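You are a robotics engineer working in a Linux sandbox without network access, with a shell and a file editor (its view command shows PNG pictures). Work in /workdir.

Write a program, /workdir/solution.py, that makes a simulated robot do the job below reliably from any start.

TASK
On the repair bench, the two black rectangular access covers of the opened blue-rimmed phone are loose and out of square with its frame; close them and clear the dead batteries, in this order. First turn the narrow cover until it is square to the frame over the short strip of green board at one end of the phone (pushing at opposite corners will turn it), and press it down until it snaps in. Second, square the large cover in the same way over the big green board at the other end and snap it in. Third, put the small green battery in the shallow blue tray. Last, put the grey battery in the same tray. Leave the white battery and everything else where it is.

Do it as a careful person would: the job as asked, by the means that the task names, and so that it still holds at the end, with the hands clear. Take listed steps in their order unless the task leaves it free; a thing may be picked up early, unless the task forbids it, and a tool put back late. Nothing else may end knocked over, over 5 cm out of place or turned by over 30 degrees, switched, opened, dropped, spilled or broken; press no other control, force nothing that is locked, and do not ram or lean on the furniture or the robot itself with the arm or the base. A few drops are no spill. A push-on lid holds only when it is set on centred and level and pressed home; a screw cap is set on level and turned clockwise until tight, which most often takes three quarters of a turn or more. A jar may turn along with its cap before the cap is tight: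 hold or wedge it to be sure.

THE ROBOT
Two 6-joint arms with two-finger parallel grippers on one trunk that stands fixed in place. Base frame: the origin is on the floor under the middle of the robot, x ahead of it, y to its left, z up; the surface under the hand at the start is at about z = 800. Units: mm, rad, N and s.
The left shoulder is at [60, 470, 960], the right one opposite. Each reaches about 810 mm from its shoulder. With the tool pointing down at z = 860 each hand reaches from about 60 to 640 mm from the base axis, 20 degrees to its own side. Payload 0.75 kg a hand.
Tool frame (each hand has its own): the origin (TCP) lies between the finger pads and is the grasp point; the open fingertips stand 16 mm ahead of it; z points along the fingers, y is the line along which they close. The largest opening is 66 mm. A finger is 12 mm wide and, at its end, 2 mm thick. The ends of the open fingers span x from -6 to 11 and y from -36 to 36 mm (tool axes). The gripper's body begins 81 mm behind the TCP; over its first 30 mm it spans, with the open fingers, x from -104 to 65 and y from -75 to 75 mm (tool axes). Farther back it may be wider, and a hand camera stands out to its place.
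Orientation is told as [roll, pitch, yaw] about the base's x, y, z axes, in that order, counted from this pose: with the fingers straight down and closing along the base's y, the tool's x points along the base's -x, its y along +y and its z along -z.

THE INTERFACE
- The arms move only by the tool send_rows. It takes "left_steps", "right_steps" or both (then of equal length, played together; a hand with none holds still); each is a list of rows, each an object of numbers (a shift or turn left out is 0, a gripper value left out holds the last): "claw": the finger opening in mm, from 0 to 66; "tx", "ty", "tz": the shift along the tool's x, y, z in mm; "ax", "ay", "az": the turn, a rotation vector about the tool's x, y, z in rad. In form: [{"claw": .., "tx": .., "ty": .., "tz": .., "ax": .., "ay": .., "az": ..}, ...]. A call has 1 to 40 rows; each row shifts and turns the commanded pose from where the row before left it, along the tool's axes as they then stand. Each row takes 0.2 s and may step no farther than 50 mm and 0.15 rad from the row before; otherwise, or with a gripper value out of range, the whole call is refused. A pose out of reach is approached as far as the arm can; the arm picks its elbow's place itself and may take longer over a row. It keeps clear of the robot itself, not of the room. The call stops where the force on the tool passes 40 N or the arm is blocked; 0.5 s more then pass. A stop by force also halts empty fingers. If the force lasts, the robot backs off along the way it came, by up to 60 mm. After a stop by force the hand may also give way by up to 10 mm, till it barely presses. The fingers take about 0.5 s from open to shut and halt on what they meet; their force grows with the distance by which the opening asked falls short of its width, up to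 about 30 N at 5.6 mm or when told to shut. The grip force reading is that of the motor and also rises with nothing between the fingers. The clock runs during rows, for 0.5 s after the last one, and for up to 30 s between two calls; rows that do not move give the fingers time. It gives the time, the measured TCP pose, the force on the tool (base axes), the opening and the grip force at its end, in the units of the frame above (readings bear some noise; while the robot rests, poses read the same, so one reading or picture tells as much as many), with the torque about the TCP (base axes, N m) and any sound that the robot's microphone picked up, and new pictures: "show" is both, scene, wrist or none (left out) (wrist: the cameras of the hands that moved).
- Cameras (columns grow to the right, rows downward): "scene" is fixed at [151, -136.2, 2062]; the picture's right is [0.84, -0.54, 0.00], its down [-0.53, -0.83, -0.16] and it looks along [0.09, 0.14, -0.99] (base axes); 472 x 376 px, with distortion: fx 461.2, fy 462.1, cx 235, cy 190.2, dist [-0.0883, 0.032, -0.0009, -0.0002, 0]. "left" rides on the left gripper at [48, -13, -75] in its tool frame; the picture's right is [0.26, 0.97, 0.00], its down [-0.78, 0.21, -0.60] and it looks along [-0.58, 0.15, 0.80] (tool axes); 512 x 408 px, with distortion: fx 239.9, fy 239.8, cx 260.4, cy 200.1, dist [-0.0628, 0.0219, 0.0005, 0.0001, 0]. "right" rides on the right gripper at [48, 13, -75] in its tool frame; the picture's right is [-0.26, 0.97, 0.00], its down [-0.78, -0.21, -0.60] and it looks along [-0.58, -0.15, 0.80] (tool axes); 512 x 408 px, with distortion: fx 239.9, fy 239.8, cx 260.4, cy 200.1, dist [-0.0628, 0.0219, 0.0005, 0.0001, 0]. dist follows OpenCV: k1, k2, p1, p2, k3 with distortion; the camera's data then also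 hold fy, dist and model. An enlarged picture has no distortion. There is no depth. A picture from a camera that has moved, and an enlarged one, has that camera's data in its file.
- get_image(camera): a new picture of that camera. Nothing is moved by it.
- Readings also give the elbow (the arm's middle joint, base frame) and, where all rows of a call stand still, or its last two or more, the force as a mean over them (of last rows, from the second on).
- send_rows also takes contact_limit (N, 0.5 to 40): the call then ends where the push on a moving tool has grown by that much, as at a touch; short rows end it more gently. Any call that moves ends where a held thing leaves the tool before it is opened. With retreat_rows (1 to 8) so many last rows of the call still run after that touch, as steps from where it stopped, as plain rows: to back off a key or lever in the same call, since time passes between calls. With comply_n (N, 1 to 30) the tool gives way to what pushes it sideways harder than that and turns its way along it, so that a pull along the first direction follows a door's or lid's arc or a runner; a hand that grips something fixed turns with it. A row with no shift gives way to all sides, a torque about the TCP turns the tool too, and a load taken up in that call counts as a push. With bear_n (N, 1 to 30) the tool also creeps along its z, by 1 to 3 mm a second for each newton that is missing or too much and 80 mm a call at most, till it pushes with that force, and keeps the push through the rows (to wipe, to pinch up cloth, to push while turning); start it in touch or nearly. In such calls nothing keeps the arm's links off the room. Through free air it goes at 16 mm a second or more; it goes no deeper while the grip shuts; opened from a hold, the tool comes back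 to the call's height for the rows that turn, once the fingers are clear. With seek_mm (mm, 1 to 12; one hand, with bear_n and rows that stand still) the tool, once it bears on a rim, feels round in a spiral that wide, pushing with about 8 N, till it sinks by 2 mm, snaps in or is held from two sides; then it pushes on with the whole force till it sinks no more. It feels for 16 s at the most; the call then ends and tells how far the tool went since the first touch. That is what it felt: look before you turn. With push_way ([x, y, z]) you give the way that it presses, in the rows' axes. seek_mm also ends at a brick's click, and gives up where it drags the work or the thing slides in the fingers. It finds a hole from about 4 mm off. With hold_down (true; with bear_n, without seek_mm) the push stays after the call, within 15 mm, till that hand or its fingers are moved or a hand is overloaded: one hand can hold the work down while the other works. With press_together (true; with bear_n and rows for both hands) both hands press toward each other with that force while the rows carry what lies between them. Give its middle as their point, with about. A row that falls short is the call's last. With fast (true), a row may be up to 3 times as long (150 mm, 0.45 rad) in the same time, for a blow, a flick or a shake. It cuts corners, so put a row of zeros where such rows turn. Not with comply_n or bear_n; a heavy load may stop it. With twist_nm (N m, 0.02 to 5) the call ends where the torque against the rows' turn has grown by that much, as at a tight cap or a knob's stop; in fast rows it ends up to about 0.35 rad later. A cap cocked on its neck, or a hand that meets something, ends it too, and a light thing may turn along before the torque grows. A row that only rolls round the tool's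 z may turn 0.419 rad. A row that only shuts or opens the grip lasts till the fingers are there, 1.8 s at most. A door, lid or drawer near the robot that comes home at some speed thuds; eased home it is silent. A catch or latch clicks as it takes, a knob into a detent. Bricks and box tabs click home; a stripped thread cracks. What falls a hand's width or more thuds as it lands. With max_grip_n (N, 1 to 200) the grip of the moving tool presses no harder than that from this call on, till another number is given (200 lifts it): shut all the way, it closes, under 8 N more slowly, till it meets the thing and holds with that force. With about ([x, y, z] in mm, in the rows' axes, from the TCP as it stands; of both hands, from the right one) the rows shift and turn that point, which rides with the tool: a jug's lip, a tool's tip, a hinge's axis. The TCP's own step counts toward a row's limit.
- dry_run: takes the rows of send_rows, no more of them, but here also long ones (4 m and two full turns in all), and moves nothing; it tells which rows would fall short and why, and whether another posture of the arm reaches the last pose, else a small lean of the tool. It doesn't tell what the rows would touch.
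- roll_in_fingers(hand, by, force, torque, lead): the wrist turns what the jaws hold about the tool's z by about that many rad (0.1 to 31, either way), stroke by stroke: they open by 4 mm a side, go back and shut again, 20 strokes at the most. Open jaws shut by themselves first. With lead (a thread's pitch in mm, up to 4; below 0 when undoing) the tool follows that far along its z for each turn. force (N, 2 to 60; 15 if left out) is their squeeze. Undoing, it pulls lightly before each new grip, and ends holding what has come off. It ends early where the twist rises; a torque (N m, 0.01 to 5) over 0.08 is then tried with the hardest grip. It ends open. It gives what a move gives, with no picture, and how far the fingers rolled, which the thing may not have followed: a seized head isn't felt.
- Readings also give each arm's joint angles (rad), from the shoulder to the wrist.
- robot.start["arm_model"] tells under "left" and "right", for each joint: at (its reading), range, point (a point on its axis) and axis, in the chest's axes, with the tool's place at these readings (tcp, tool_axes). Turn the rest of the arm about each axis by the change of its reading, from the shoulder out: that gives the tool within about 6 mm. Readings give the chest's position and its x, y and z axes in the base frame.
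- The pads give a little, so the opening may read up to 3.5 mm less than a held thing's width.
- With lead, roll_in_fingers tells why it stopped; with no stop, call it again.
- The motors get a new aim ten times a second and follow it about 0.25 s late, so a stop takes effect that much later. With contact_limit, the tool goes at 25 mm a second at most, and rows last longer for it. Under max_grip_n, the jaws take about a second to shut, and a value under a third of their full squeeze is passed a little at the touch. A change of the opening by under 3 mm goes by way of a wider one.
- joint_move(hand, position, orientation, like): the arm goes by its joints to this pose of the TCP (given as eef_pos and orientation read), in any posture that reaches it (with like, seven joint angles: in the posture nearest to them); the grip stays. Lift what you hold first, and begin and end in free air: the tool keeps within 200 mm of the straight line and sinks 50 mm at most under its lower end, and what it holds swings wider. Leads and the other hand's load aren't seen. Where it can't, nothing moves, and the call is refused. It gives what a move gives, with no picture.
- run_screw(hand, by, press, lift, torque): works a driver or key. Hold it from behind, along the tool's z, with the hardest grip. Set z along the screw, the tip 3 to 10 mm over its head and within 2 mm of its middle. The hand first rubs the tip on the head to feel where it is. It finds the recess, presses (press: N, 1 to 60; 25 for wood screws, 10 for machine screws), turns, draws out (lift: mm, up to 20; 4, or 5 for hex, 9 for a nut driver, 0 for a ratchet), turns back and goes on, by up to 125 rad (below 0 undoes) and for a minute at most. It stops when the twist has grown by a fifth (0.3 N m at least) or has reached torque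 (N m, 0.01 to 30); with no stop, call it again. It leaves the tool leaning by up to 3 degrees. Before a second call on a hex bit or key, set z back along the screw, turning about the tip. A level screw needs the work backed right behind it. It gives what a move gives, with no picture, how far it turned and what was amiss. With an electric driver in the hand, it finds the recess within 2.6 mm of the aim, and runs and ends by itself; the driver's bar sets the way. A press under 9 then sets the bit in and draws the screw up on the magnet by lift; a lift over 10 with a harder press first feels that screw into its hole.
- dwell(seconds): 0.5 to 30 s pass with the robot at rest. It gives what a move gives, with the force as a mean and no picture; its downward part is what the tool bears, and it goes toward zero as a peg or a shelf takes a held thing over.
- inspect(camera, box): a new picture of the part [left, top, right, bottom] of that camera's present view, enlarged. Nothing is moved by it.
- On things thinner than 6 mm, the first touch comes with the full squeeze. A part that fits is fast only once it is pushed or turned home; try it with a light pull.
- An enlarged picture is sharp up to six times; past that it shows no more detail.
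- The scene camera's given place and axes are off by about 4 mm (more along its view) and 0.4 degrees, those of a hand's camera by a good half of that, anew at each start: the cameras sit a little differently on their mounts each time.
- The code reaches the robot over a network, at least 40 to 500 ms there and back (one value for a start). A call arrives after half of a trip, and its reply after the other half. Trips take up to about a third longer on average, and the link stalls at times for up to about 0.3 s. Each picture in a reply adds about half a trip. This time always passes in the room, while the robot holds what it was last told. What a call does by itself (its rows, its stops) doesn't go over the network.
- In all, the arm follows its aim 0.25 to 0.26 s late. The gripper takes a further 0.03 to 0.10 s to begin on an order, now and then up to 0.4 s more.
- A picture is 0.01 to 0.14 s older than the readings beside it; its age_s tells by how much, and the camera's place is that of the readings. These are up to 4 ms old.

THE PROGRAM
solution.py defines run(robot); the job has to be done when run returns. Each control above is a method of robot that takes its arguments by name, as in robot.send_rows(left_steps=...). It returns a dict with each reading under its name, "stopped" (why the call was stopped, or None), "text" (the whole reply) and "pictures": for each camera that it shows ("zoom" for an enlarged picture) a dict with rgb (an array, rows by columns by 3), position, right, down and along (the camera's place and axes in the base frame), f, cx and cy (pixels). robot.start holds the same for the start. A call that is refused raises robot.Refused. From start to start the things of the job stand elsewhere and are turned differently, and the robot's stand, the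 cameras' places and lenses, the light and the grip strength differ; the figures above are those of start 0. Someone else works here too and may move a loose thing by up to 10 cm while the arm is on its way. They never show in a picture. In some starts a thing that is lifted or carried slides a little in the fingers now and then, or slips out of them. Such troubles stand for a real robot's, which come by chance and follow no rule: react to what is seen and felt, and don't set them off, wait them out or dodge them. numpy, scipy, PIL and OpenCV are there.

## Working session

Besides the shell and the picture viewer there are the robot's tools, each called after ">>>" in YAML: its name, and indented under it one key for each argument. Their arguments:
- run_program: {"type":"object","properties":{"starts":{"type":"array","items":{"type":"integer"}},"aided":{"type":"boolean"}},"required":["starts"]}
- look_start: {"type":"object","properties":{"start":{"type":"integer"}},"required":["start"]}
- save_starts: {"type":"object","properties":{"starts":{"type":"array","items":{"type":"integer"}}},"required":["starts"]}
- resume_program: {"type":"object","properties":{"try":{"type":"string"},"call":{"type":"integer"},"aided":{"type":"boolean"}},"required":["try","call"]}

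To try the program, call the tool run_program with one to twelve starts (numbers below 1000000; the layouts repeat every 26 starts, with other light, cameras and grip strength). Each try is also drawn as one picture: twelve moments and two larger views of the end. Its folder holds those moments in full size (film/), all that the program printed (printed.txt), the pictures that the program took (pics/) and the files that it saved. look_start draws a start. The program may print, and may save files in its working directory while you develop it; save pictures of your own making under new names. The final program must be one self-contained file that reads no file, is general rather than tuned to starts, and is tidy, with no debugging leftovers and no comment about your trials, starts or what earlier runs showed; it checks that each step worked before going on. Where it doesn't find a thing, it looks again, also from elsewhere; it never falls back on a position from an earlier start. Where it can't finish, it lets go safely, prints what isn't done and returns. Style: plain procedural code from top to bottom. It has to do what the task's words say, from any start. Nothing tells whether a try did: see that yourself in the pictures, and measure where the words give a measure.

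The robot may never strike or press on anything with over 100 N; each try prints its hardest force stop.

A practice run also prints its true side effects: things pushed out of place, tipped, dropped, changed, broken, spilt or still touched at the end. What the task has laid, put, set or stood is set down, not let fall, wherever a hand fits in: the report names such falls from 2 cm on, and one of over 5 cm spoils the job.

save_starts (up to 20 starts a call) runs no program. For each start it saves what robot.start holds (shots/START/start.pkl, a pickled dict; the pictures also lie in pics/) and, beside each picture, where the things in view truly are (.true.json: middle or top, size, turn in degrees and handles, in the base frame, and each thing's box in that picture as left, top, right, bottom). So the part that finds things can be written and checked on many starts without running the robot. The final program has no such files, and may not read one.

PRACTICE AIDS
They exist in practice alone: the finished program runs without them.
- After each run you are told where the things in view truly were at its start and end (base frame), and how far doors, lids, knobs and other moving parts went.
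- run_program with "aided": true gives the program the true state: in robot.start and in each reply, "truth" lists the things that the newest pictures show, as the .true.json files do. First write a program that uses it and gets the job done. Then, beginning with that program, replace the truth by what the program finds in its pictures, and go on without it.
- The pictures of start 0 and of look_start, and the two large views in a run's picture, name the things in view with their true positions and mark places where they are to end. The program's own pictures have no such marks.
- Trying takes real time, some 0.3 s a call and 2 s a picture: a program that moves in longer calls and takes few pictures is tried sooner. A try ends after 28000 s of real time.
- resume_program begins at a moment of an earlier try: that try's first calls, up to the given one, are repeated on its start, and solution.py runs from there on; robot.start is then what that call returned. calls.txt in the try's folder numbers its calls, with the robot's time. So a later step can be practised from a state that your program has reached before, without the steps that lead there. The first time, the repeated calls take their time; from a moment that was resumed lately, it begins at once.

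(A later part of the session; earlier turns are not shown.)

View /workdir/dev/m.png

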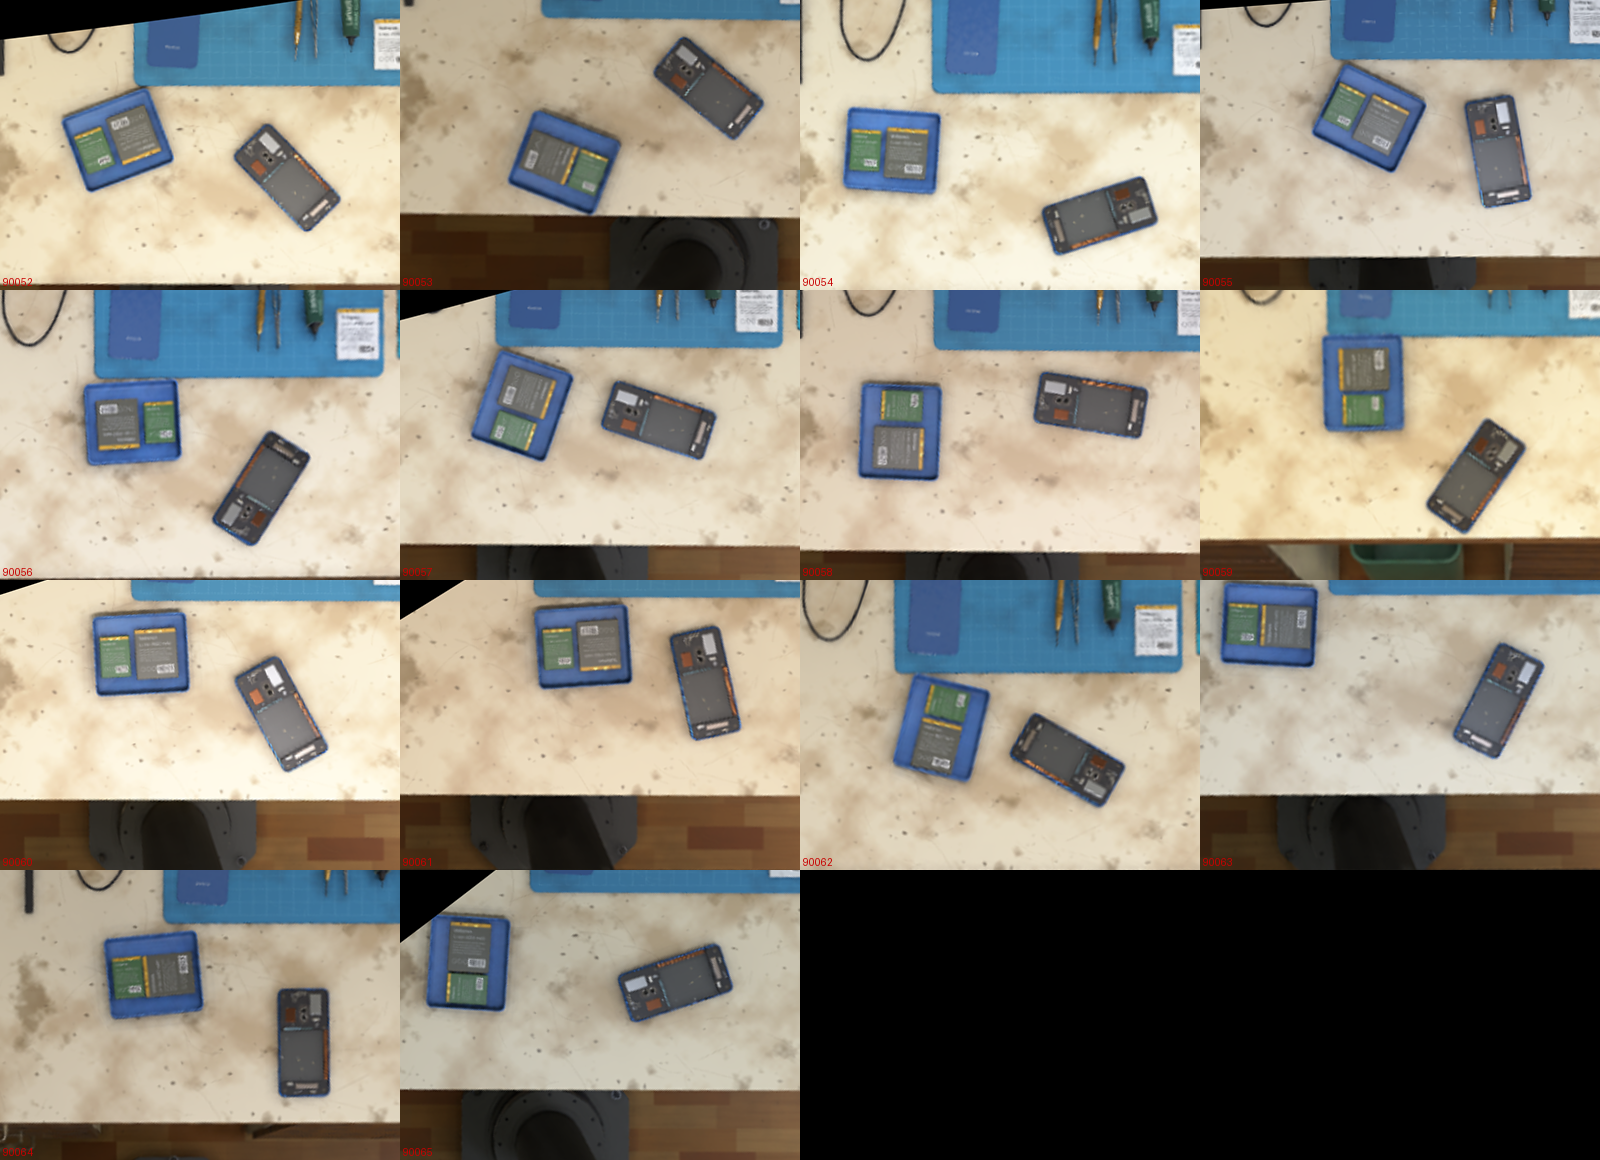

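View /workdir/runs/068_start90054/film.png

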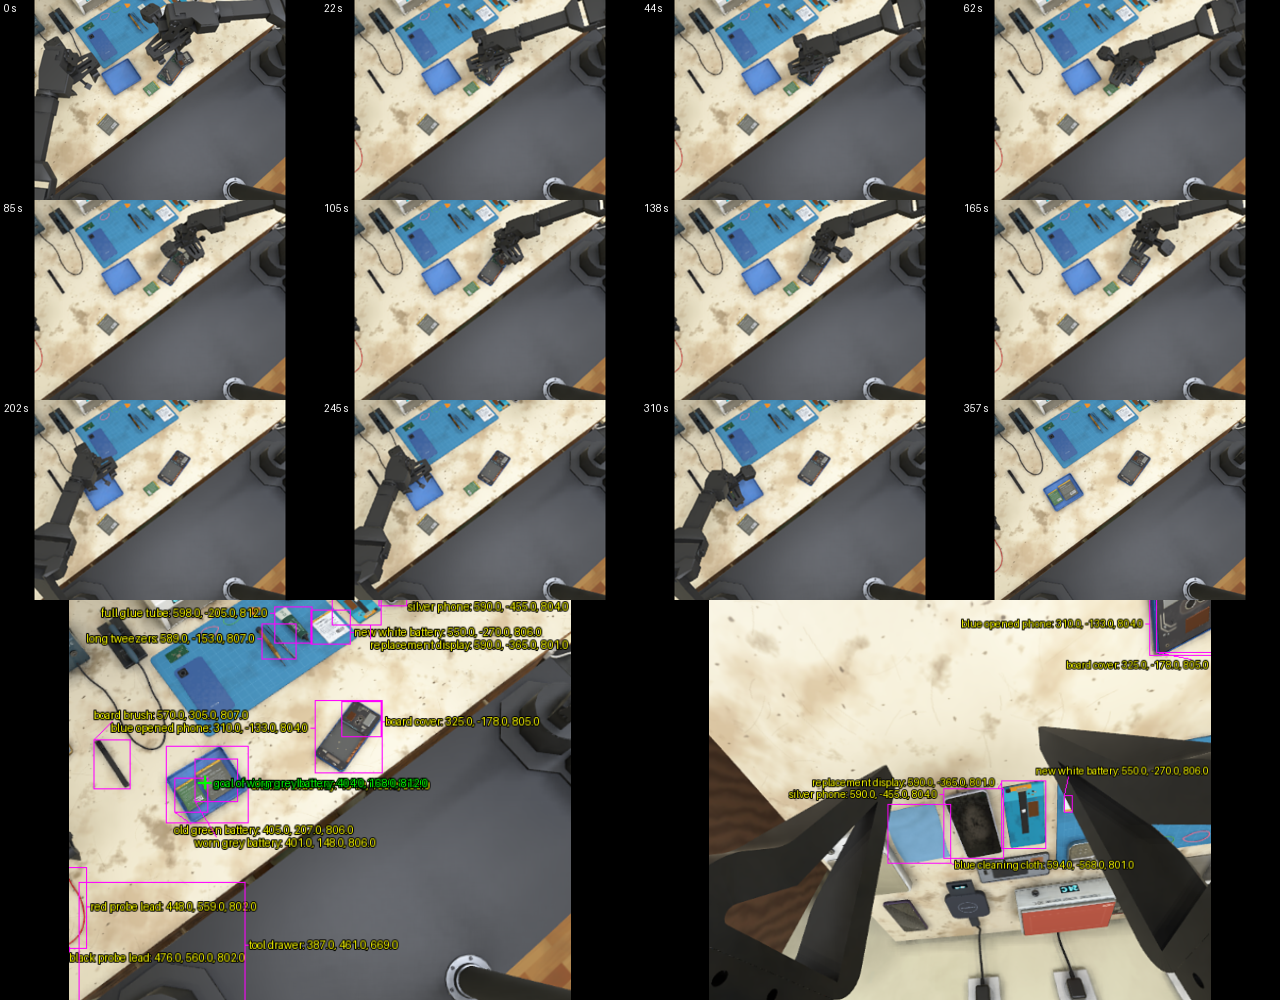

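View /workdir/runs/069_start90065/film.png

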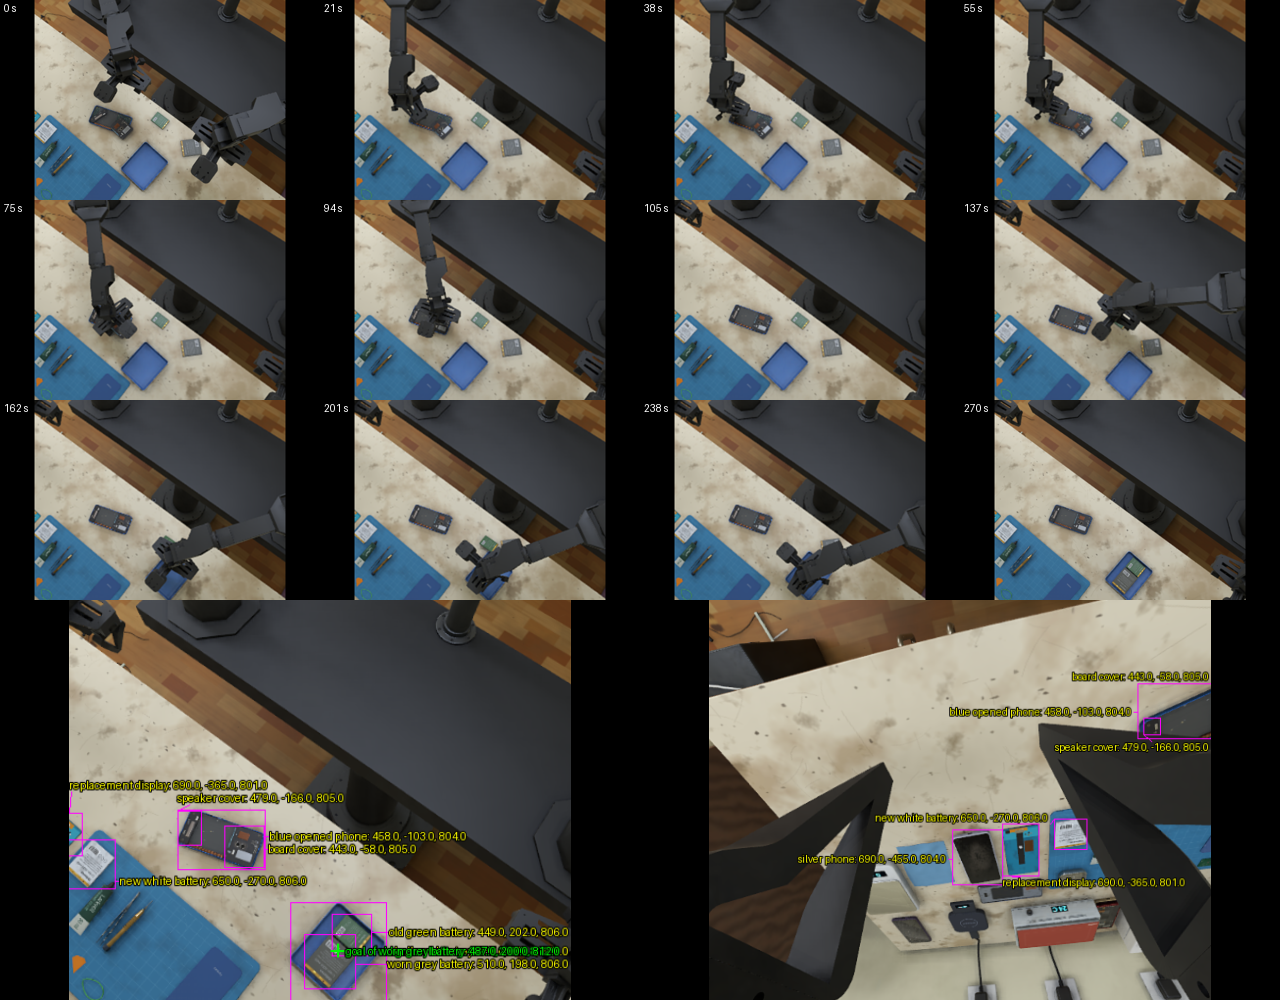

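```bash
cd /workdir && sed -n 420,882p solution.py; cmp solution.py runs/069_start90065/solution.py && echo same; grep -n -i "open(\|truth\|pickle\|json\|imwrite\|print(" solution.py
```

```text
# ---------------------------------------------------------------- edge models
# A model is a table of edge points: x, y, z, the edge's direction (3 columns; the brighter side is on
# its right in a picture), the height of the wall under it and the radius to which that is rounded off.


def outline(x, y, z, length, width, radius, wall=0.0, bulge=0.0, bright=False, pitch=1.5):
    """Edge points of a rounded rectangle; `bright` if it is lighter than what is around it."""
    rows = []
    halves = np.array([length, width]) / 2
    for k in range(4):
        normal, along = about_z(k * np.pi / 2)[:2, 0], about_z(k * np.pi / 2)[:2, 1]
        out, span = halves[k % 2], halves[1 - k % 2] - radius
        count = int(2 * span / pitch)
        for s in ((np.arange(count) + 0.5) / max(count, 1) * 2 - 1) * span:
            rows.append(np.r_[normal * out + along * s, normal])
        count = int(radius * np.pi / 2 / pitch + 0.5)
        for a in (np.arange(count) + 0.5) / max(count, 1) * np.pi / 2:
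            ray = normal * np.cos(a) + along * np.sin(a)
            rows.append(np.r_[normal * (out - radius) + along * span + ray * radius, ray])
    rows = np.array(rows)
    ones = np.ones((len(rows), 1))
    way = rows[:, [3, 2]] * ([1, -1] if bright else [-1, 1])
    return np.hstack([rows[:, :2] + [x, y], z * ones, way, 0 * ones, wall * ones, bulge * ones])


def stroke(points, pitch=1.5):
    """Edge points along a line through `points`."""
    rows = []
    for start, end in zip(points[:-1], points[1:]):
        way = np.subtract(end, start)
        length = np.linalg.norm(way)
        for s in np.arange(pitch, length - pitch / 2, pitch):
            rows.append(np.r_[start + way * s / length, way / length, 0.0, 0.0])
    return np.array(rows)


def shades(picture, thing):
    """Two grey pictures: one that shows a thing's outline with the shadows taken out, and one for the marks on it."""
    red, green, blue = cv2.split(cv2.GaussianBlur(picture["rgb"].astype(np.float32), (0, 0), 0.7))
    if thing["name"] == "phone":
        return 20 + (70 + 0.3 * red) * np.clip(0.9 - 1.3 * np.log((blue + 8) / (red + 8)), 0, 1), red
    bluish = np.clip(np.log((blue + 8) / (np.maximum(red, green) + 8)) / 0.35 - 0.2, 0, 1)
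    if thing["name"] == "tray":
        return 40 + (65 + 0.3 * green) * (1 - bluish), red
    return blue + (220 - blue) * bluish if thing["base"] == "tray" else red, red


def edge_points(picture, seen, model):
    """Points (camera frame), pixels and pixel normals of a model whose pose in the camera is `seen`."""
    outward = model[:, [4, 3, 5]] * [1, -1, 0]
    sight = model[:, :3] - inverse(seen)[:3, 3]
    slant = np.arctan2(np.sum(sight * outward, axis=1), -sight[:, 2])
    points = model[:, :3] + outward * (model[:, 7] * (np.cos(slant) - 1))[:, None]
    points[:, 2] += model[:, 7] * np.sin(slant) - model[:, 6] * (slant < 0)
    points = apply(seen, points)
    pixels = project(picture, points)
    way = project(picture, points + 0.1 * model[:, 3:6] @ seen[:3, :3].T) - pixels
    return points, pixels, way[:, ::-1] * [-1, 1] / np.maximum(np.linalg.norm(way, axis=1, keepdims=True), 1e-9)


def edge_offsets(image, pixels, normals, reach):
    """For each pixel, how far along its normal the nearest clear edge lies, and how clear it is (0 to 1)."""
    steps = np.arange(-np.ceil(reach) - 1.5, np.ceil(reach) + 1.6, 0.5)
    line = pixels[:, None] + steps[None, :, None] * normals[:, None]
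    side = normals[:, None, ::-1] * [1, -1]
    profile = sum(sample(image, line + s * side) for s in (-1.2, 0.0, 1.2)) / 3
    slope = profile[:, 4:] - profile[:, :-4]
    steps = steps[2:-2]
    contrast = slope / (profile[:, 4:] + profile[:, :-4] + 40)
    peak = (slope[:, 1:-1] >= slope[:, :-2]) & (slope[:, 1:-1] > slope[:, 2:])
    score = peak * np.clip(contrast[:, 1:-1], 0, 0.25) * np.exp(-0.5 * (steps[1:-1] / reach) ** 2)
    row, best = np.arange(len(pixels)), score.argmax(axis=1) + 1
    before, top, after = (slope[row, best + k] for k in (-1, 0, 1))
    offset = steps[best] + 0.25 * np.clip((after - before) / np.maximum(2 * top - before - after, 1e-6), -1, 1)
    return offset, np.clip((contrast[row, best] - 0.025) / 0.06, 0, 1) * (score[row, best - 1] > 0)


# ---------------------------------------------------------------- the things of the job (mm)

BENCH = 800.0
MIDDLE = frame([400.0, 40.0, BENCH])  # of the part of the bench that the hands reach

# One finger, with y counted outward from its face: its outline as the camera sees it, and two hulls.
FINGER_EDGES = [[(-18.3, 3.7, -36.8), (-4.75, 0, 0), (4.75, 0, 0)], [(4.75, 2.77, 0), (11.0, 17.0, -31.8)]]
FINGER_HULLS = [
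    [(-5, 0, 0), (5, 0, 0), (5, 3, 0), (-30, 5, -66), (16, 0, -56), (16, 28, -56), (-30, 40, -66)],
    [(16, 0, -56), (16, 28, -56), (24, 0, -62), (24, 34, -62), (24, 0, -80), (24, 60, -80), (-30, 5, -75), (-30, 60, -75)],
]

# Colours, as the logarithms of green over red and of blue over red.
GREY, GREEN, BLUE, YELLOW, ORANGE = (0, -0.08), (0.22, 0), (0.35, 0.74), (-0.16, -0.65), (-0.32, -0.55)


def eye(x, y, z, radius=1.7):
    return outline(x, y, z, 2 * radius, 2 * radius, radius, bright=True, pitch=min(1.5, 0.75 * radius))


def plate(x, y, z, length, width):
    return outline(x, y, z, length, width, 0, bright=True)


def patch(x, y, z, length, width, colour):
    xs, ys = np.meshgrid(np.linspace(-0.5, 0.5, 7) * length + x, np.linspace(-0.5, 0.5, 7) * width + y)
    return np.stack([xs, ys, np.full_like(xs, z)], -1), colour


def make_thing(name, size, edges, patches=(), **more):
    """A thing's frame has its origin in the middle of its underside."""
    return {"name": name, "size": np.array(size), "model": np.vstack(edges), "patches": patches, "grip": 0.0,
            "floor": [0, 0, size[2]], "base": None, "pose": None, "hand": None, "slid": np.zeros(3), **more}


def make_battery(name, width, length, colour, **more):
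    edges = [outline(0, 0, 4.4, width, length, 1.5, wall=4.0), plate(0.197 * width, -0.308 * length, 4.6, 0.4 * width, 0.158 * length)]
    patches = [patch(0, 0, 4.6, 0.8 * width, 0.6 * length, colour), patch(0, 0.445 * length, 4.6, 0.8 * width, 2, YELLOW)]
    return make_thing(name, (width, length, 4.6), edges, patches, base="tray", bed=3.7, **more)


def make_things():
    rim = outline(0, 0, 4.6, 74, 157, 9, wall=1.4, bulge=2.4, pitch=2.0)
    buttons = (rim[:, 0] > 36) & ((np.abs(rim[:, 1] - 6) < 5.5) | (np.abs(rim[:, 1] - 32.5) < 12))
    rim[buttons, 0] += 0.4
    phone = make_thing(
        "phone", (74, 157, 7),
        [rim, stroke([(29.35, -52, 5.65), (29.35, 17, 5.65)], 3.0),
         eye(-7.4, -23.95, 2.7, 1.1), eye(13.3, -29.0, 2.7, 0.95), eye(-24.75, 6.05, 2.7, 0.95), eye(-2.45, -37.6, 2.7, 0.95)],
        [patch(0, -5, 2.7, 40, 60, GREY), patch(31.5, -18, 5.6, 2, 56, ORANGE)], floor=[0, -5, 2.7])
    narrow = make_thing(
        "narrow cover", (69, 20.6, 3.7),
        [plate(3.0, 2.97, 4.0, 31.5, 6.55), plate(-21.0, 6.5, 4.05, 8.65, 3.15), plate(12.3, -5.4, 3.9, 8.05, 1.8),
         eye(-28.0, -3, 3.8), eye(28.0, -3, 3.8)],
        base="phone", bed=3.6, seat=frame([0, -66.0, 3.6]), presses=0)
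    large = make_thing(
        "large cover", (69, 58, 3.7),
        [plate(17.0, 7.85, 3.8, 15.55, 29.55), plate(-19.5, -7.15, 3.6, 13.3, 20.35), plate(16.9, -14.15, 3.8, 8.65, 3.1),
         eye(-0.05, -1.05, 3.95, 4.6), eye(-0.05, -11.15, 3.95, 4.6), eye(-28.9, 20.95, 3.4), eye(28.9, -25.3, 3.4)],
        base="phone", bed=3.6, seat=frame([0, 47.2, 3.6]), presses=0)
    green = make_battery("green battery", 44, 60, GREEN, slots=[(38.5, 1), (38.5, -1)])
    grey = make_battery("grey battery", 61, 73, GREY, slots=[(23.5, 0), (23.5, 2), (22, 1), (22, -1)], grip=np.pi / 2)
    tray = make_thing(
        "tray", (115, 135, 13), [outline(0, 0, 12.5, 115, 135, 7, wall=10, bulge=0.5, pitch=2.5)],
        [(outline(0, 0, 8, 103, 123, 7)[None, :, :3], BLUE)], floor=[0, 0, 3.7])
    return {"phone": phone, "narrow": narrow, "large": large, "green": green, "grey": grey, "tray": tray}


def corners(thing, pose, inset=0.0):
    """The corners of a thing's box at this pose."""
    size = thing["size"] - [2 * inset, 2 * inset, 0]
    return apply(pose, np.array([(x, y, z) for x in (-0.5, 0.5) for y in (-0.5, 0.5) for z in (0, 1)]) * size)


def both_fingers(points, width):
    points = np.array(points, float) + [0, width / 2, 0]
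    return points * [1, -1, 1], points[::-1]


# ---------------------------------------------------------------- finding things in a view

# Doubts: how far a pose may be off, as three shifts (mm) and three turns (degrees) in base axes.
FIXED = [0.001] * 6
LEVEL = [10, 10, 0.01, 0.01, 0.01, 6]
LOOSE = [5, 5, 4, 6, 6, 6]
HAND_CAMERA = np.array([0.01, 0.01, 5, 3, 3, 0.01])
SCENE_CAMERA = [0.01, 0.01, 5, 0.2, 0.2, 0.01]
# Sweeps: how far off an edge is looked for, round by round (pixels).
NARROW_SWEEP = (3.5, 3, 2.5, 2, 1.5, 1.5)
SWEEP = (7, 5, 4, 3, 2, 2, 1.5)
WIDE_SWEEP = (12, 9) + SWEEP
GLARE = 0.25  # how far bright areas may spread over their edges (pixels)
HALF_TURN = frame([0, 0, 0], about_z(np.pi))


def nudged(pose, change, pivot):
    """`pose` turned about `pivot` and shifted, both in base axes."""
    spin = turn(change[3:])
    return frame(spin @ (pose[:3, 3] - pivot) + pivot + change[:3], spin @ pose[:3, :3])


def colour_error(view, thing, seen):
    """How far the colours of a thing's patches are from the right ones; a hidden patch counts as middling."""
    errors = []
    for points, colour in thing["patches"]:
        points = apply(seen, points)
        rgb = np.log(sample(view["picture"]["rgb"], project(view["picture"], points))[in_view(view, points)] + 5.0)
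        tints = np.outer(np.linspace(0.8, 2, 7), colour)
        errors.append(np.linalg.norm(np.median(rgb[:, 1:] - rgb[:, :1], axis=0) - tints, axis=1).min() if len(rgb) > 12 else 0.25)
    return max(errors, default=0.0)


def fit(view, thing, guess, doubt, camera_doubt, reaches):
    """Adjust a thing's pose, and the camera's, until its model lies on edges at most `reaches` pixels away.

    Tells the share of the model that is "shown", and the share of that which the picture bears out ("match").
    """
    picture = view["picture"]
    images, walled = shades(picture, thing), thing["model"][:, 6] > 0
    doubts = np.r_[camera_doubt[:3], np.radians(camera_doubt[3:]), doubt[:3], np.radians(doubt[3:]), GLARE]
    camera, pose, change = view["pose"], guess, np.zeros(13)
    for reach in reaches:
        points, pixels, normals = edge_points(picture, inverse(camera) @ pose, thing["model"])
        visible = in_view(view, points[None])[0]
        offset, clear = np.where(walled, *(edge_offsets(image, pixels + change[12] * normals, normals, reach) for image in images))
        pull = np.stack([np.sum((project(picture, points + axis / 100) - pixels) * normals, 1) * 100 for axis in camera[:3, :3]], 1)
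        points = apply(camera, points)
        slope = np.column_stack([-pull, np.cross(pull, points - view["pivot"]),
                                 pull, np.cross(points - guess[:3, 3], pull), np.ones(len(pull))])
        step = np.zeros(13)
        for scale in (reach, reach / 2, reach / 3, reach / 3):
            robust = slope.T * clear * visible / reach ** 2 / (1 + ((offset - slope @ step) / scale) ** 2) ** 2
            step = np.linalg.solve(robust @ slope + np.diag(doubts ** -2), robust @ offset - change / doubts ** 2)
        change += step
        camera, pose = nudged(view["pose"], change[:6], view["pivot"]), nudged(guess, change[6:12], guess[:3, 3])
    match = np.sum(visible & (clear > 0.3) & (np.abs(offset) < 0.7 * reach)) / max(visible.sum(), 12)
    return {"camera": camera, "pose": pose, "shown": visible.mean(), "match": match,
            "colour": colour_error(view, thing, inverse(camera) @ pose)}


def merit(result):
    return result["match"] + 0.5 * result["shown"] - 0.5 * max(0.0, result["colour"] - 0.25)


def search(view, thing, guess, radius, degrees, cell, count=1):
    """The likeliest poses of a thing in the plane of `guess`, at most this far from it, best first."""
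    picture, model = view["picture"], thing["model"]
    model = model[::max(1, len(model) // 90)]
    inner, edge = int(radius / cell), int(np.hypot(model[:, 0], model[:, 1]).max() / cell) + 2
    ticks = np.arange(-inner - edge, inner + edge + 1) * cell
    grid = np.stack(np.broadcast_arrays(ticks[None, :], ticks[:, None], np.median(model[:, 2])), -1)
    points = apply(inverse(view["pose"]) @ guess, grid)
    plan = cv2.GaussianBlur(np.log(sample(shades(picture, thing)[0], project(picture, points)) + 20), (0, 0), 0.6)
    along_y, along_x = np.gradient(plan)
    strength, known = np.hypot(along_x, along_y), in_view(view, points)
    maps = []
    for angle in np.arange(24) * np.pi / 12:
        agree = (along_x * np.cos(angle) + along_y * np.sin(angle)) / (strength + 1e-6)
        score = np.clip(agree * 5 - 4, 0, 1) * np.clip(strength / 0.07, 0, 1)
        score = cv2.GaussianBlur(cv2.dilate(score.astype(np.float32), np.ones((2, 2), np.uint8)), (0, 0), 0.8)
        maps.append(np.where(known, score, 0.3).astype(np.float32))
    side, steps = 2 * inner + 1, int(np.radians(degrees) * edge / 1.5)
    yaws = np.arange(-steps, steps + 1) * 1.5 / edge
    scores = np.zeros((len(yaws), side, side), np.float32)
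    for total, yaw in zip(scores, yaws):
        cells = np.ceil(model[:, :2] @ about_z(yaw)[:2, :2].T / cell).astype(int) + edge
        ways = np.round((np.arctan2(-model[:, 3], model[:, 4]) + yaw) * 12 / np.pi).astype(int) % 24
        for (column, row), way in zip(cells, ways):
            total += maps[way][row:row + side, column:column + side]
    best, best_yaw, poses = scores.max(axis=0), scores.argmax(axis=0), []
    while len(poses) < count and best.max() > 0:
        row, column = np.unravel_index(best.argmax(), best.shape)
        poses.append(guess @ frame([(column - inner) * cell, (row - inner) * cell, 0], about_z(yaws[best_yaw[row, column]])))
        cv2.circle(best, (int(column), int(row)), 8, -1, -1)
    return poses


def credible(result):
    """The less of a thing is shown, the better that part has to match."""
    return result["match"] > max(0.62, 0.92 - 0.6 * result["shown"]) and result["shown"] > 0.14 and result["colour"] < 0.55


def best_fit(view, thing, guesses, doubt, camera_doubt, reaches):
    results = [fit(view, thing, guess, doubt, camera_doubt, reaches) for guess in guesses]
    return max(filter(credible, results), key=merit, default=None)


def sure(result, match):
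    return result is not None and result["match"] > match


def telling(result):
    """Whether a fit is good and full enough to tell the camera's height and tilt by itself."""
    return sure(result, 0.88) and result["shown"] > 0.4


def better(near, far, margin=0.1):
    """A fit near the expected place gives way only to a clearly better one elsewhere."""
    return far if far and (not near or merit(far) > merit(near) + margin) else near


def both_ways(guesses):
    return guesses + [guess @ HALF_TURN for guess in guesses]


def find_anywhere(view, thing, middle, radius, camera_doubt, reaches):
    """The best fit of a thing that lies on the bench within `radius` of `middle`, or None."""
    guesses = search(view, thing, at_height(levelled(middle), BENCH), radius, 90, 2.0, 5)
    return best_fit(view, thing, both_ways(guesses), LEVEL, camera_doubt, reaches)


def find_level(view, thing, camera_doubt):
    """The fit of a thing on the bench, near its last place or farther off; it also corrects the camera's pose."""
    last = at_height(levelled(thing["pose"]), BENCH)
    found = best_fit(view, thing, [last], LEVEL, camera_doubt, WIDE_SWEEP)
    if not sure(found, 0.93):
        found = better(found, best_fit(view, thing, [last], LEVEL, camera_doubt, NARROW_SWEEP), 0.03)
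        found = better(found, best_fit(view, thing, search(view, thing, last, 22, 12, 1.5, 3), LEVEL, camera_doubt, SWEEP), 0.03)
    for up in (-5, 5):
        if not telling(found):
            other = dict(view, pose=raised(view["pose"], up), pivot=view["pivot"] + [0, 0, up])
            free = best_fit(other, thing, search(other, thing, last, 22, 12, 1.5, 2), LEVEL, HAND_CAMERA, SWEEP)
            found = better(found, free if telling(free) or not found and sure(free, 0.75) else None, 0.03)
    if not sure(found, 0.8):
        far = find_anywhere(view, thing, last, 130, camera_doubt, WIDE_SWEEP)
        found = better(found, far if sure(far, 0.8 if thing["base"] else 0.88) and far["shown"] > 0.55 else None)
    return found


def lying_flat(thing, pose, base):
    """The pose of a thing if it lay flat at that place: inside its base, on the base's rim or on the bench."""
    within, half = inverse(base["pose"]) @ pose, base["size"][:2] / 2
    if np.all(np.abs(corners(thing, within, 2)[:, :2]) < half - 1):
        return at_height(levelled(pose), BENCH + thing["bed"])
    return at_height(levelled(pose), BENCH + base["size"][2] * np.all(np.abs(within[:2, 3]) < half))


def find_leaning(view, thing, near):
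    """The fit of a thing that leans on something, in any direction, close to the pose `near`."""
    level = at_height(levelled(near), BENCH + 7)
    leanings = [level @ frame([0, 0, 0], turn(0.2 * about_z(way)[:, 0])) for way in np.arange(8) * np.pi / 4]
    guesses = [guess for pose in [near, *leanings] for guess in search(view, thing, pose, 20, 15, 1.0)]
    found = best_fit(view, thing, guesses, LOOSE, FIXED, SWEEP)
    return found if sure(found, 0.72) and tilt_of(found["pose"]) > 0.08 else None


def find_loose(view, thing, base):
    """The fit of a thing that is held, or that lies in or on its base in any way."""
    found = None
    if thing["pose"] is not None:
        guesses = [guess for up in (0, -3.5, 3.5) for guess in search(view, thing, raised(thing["pose"], up), 8, 10, 0.8)]
        found = best_fit(view, thing, guesses, LOOSE, FIXED, NARROW_SWEEP)
    if not thing["hand"] and not sure(found, 0.8):
        guesses = [guess for up in (2, 7) for guess in search(view, thing, raised(base["pose"], up), 120, 180, 1.3, 3)]
        found = better(found, best_fit(view, thing, both_ways(guesses), LOOSE, FIXED, SWEEP))
    if not thing["hand"] and not sure(found, 0.8) and (found or thing)["pose"] is not None:
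        found = better(found, find_leaning(view, thing, (found or thing)["pose"]))
    if not found:
        return None
    # Height and tilt are hard to see: unless the picture clearly differs, they are taken as expected.
    expected = thing["pose"] if thing["hand"] else lying_flat(thing, found["pose"], base)
    off = inverse(expected) @ found["pose"]
    if abs(off[2, 3] - 0.5) < 3 and tilt_of(off) < 0.08:
        return better(best_fit(view, thing, [expected @ at_height(levelled(off), 0)], LEVEL, FIXED, NARROW_SWEEP), found, 0.18)
    return found


# ---------------------------------------------------------------- looking

LOOK_HEIGHT = 60.0  # of the fingertips over the bench


def measure_tips(arm, picture):
    """Find the open fingertips in a hand camera's picture: this fixes where they are for that camera."""
    edges = [stroke(finger, 1.0) for edge in FINGER_EDGES for finger in both_fingers(edge, arm["width"])]
    fingers, view = make_thing("fingers", (0, 0, 0), edges), plain_view(picture)
    guesses = [arm["read"] @ TIP @ frame(shift) for shift in np.vstack([np.zeros(3), 3 * np.eye(3), -3 * np.eye(3)])]
    best = best_fit(view, fingers, guesses, [4, 4, 4, 0.1, 0.1, 0.1], FIXED, WIDE_SWEEP)
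    if best:
        arm["tip"] = inverse(arm["read"]) @ best["pose"]


def hand_picture(arm):
    return arm["robot"].get_image(camera=arm["side"])["pictures"][arm["side"]]


def hand_view(arm):
    tips, view = true_pose(arm), plain_view(hand_picture(arm))
    view.update(pose=tips @ inverse(arm["read"] @ arm["tip"]) @ view["pose"], pivot=tips[:3, 3])
    return hiding(view, [apply(tips, finger) for hull in FINGER_HULLS for finger in both_fingers(hull, arm["width"])])


def scene_view(robot):
    """An enlarged picture of the bench within the hands' reach."""
    camera = robot.start["pictures"]["scene"]
    area = apply(MIDDLE, [(x, y, 0) for x in (-230, 230) for y in (-340, 360)])
    pixels = project(camera, apply(inverse(camera_pose(camera)), area))
    box = np.r_[np.maximum(pixels.min(axis=0), 0), np.minimum(pixels.max(axis=0), camera["rgb"].shape[1::-1])]
    return plain_view(robot.inspect(camera="scene", box=[int(value) for value in box])["pictures"]["zoom"])


def is_over(thing, base, margin=0.0):
    return np.all(np.abs(apply(inverse(base["pose"]), thing["pose"][:3, 3])[:2]) < base["size"][:2] / 2 + margin)


def rides_on(thing, base):
    """Whether a thing has to be looked for together with its base: unless it lies flat on the bench, it has."""
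    if thing["hand"] or thing["pose"] is None:
        return True
    return is_over(thing, base, 45.0 if thing["pose"][2, 3] > BENCH + 1 else 0.0)


def apart(view, things, thing):
    """The view for finding a thing: a battery's outline can't be told against another one in the tray."""
    others = [other for other in things.values() if other is not thing and other["base"] == thing["base"] == "tray"]
    return hiding(view, [corners(other, other["pose"], 2.0) for other in others
                         if other["pose"] is not None and is_over(other, things["tray"])])


def see(arm, things, thing):
    """Measure a thing from where the hand is, with the phone or tray that it is on or over. False if it isn't seen.

    What lies on the bench gives the camera's true height and tilt, and so the arm's error,
    which changes only as the arm's posture does.
    """
    view = hand_view(arm)
    base = things[thing["base"]] if thing["base"] and rides_on(thing, things[thing["base"]]) else thing
    riders = [other for other in things.values() if other["base"] == base["name"] and rides_on(other, base)]
    if thing["hand"]:
        thing["pose"] = true_pose(arm) @ thing["in hand"]
    known = [rider for rider in riders if rider["pose"] is not None]
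    doubt = HAND_CAMERA * min(1.0, 0.1 + 0.5 * np.abs(arm["angles"] - arm["seen at"])[:5].max())
    found = find_level(hiding(view, [corners(rider, rider["pose"], 0.0 if rider["hand"] else 1.5) for rider in known]), base, doubt)
    if thing["base"] and not thing["hand"] and thing["pose"] is not None and not sure(found, 0.85 * (base is thing)):
        leaning = find_leaning(apart(view, things, thing), thing, thing["pose"])
        if better(found, leaning) is not found:
            thing["pose"] = leaning["pose"]
            return True
    if not found:
        return False
    if telling(found):
        arm["seen at"] = arm["angles"]
    tips = found["camera"] @ inverse(view["pose"]) @ true_pose(arm)
    note_error(arm, tips)
    for rider in known:
        rider["pose"] = tips @ rider["in hand"] if rider["hand"] else found["pose"] @ inverse(base["pose"]) @ rider["pose"]
    base["pose"], view["pose"] = found["pose"], found["camera"]
    for rider in riders:
        if rider is thing or rider["pose"] is None:
            found = find_loose(apart(view, things, rider), rider, base)
            if found:
                rider["pose"] = found["pose"]
            elif rider is thing:
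                return False
    if thing["hand"]:
        thing["in hand"] = inverse(tips) @ thing["pose"]
    return True


def must_see(arm, things, thing):
    if not see(arm, things, thing):
        raise RuntimeError(f"lost sight of the {thing['name']}")


def withdraw(arm, height=LOOK_HEIGHT):
    """Lift the hand to this height over the bench, at first straight up, and only then open it."""
    now = true_pose(arm)
    if now[2, 3] < BENCH + 25:
        move(arm, raised(now, 18))
    if now[2, 3] < BENCH + height - 15:
        move(arm, within_reach(arm, at_height(now, BENCH + height)), speed=120, claw=WIDE)


def park(arm):
    """Take the hand out of the way and out of the fixed camera's view of the bench."""
    place = np.array([340.0, np.copysign(420.0, arm["shoulder"][1]), BENCH + 220])
    if np.linalg.norm(true_pose(arm)[:3, 3] - place) > 40:
        withdraw(arm)
        move(arm, pointing_down(place, 0.0), speed=200, claw=WIDE)


def clear_way(arms, arm):
    for other in arms:
        if other is not arm:
            park(other)
same
1246:            print(f"Setback: {trouble}.")
1261:    print("Not done: " + ", ".join(things[key]["name"] for _, key in steps) if steps else "All done.")
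```

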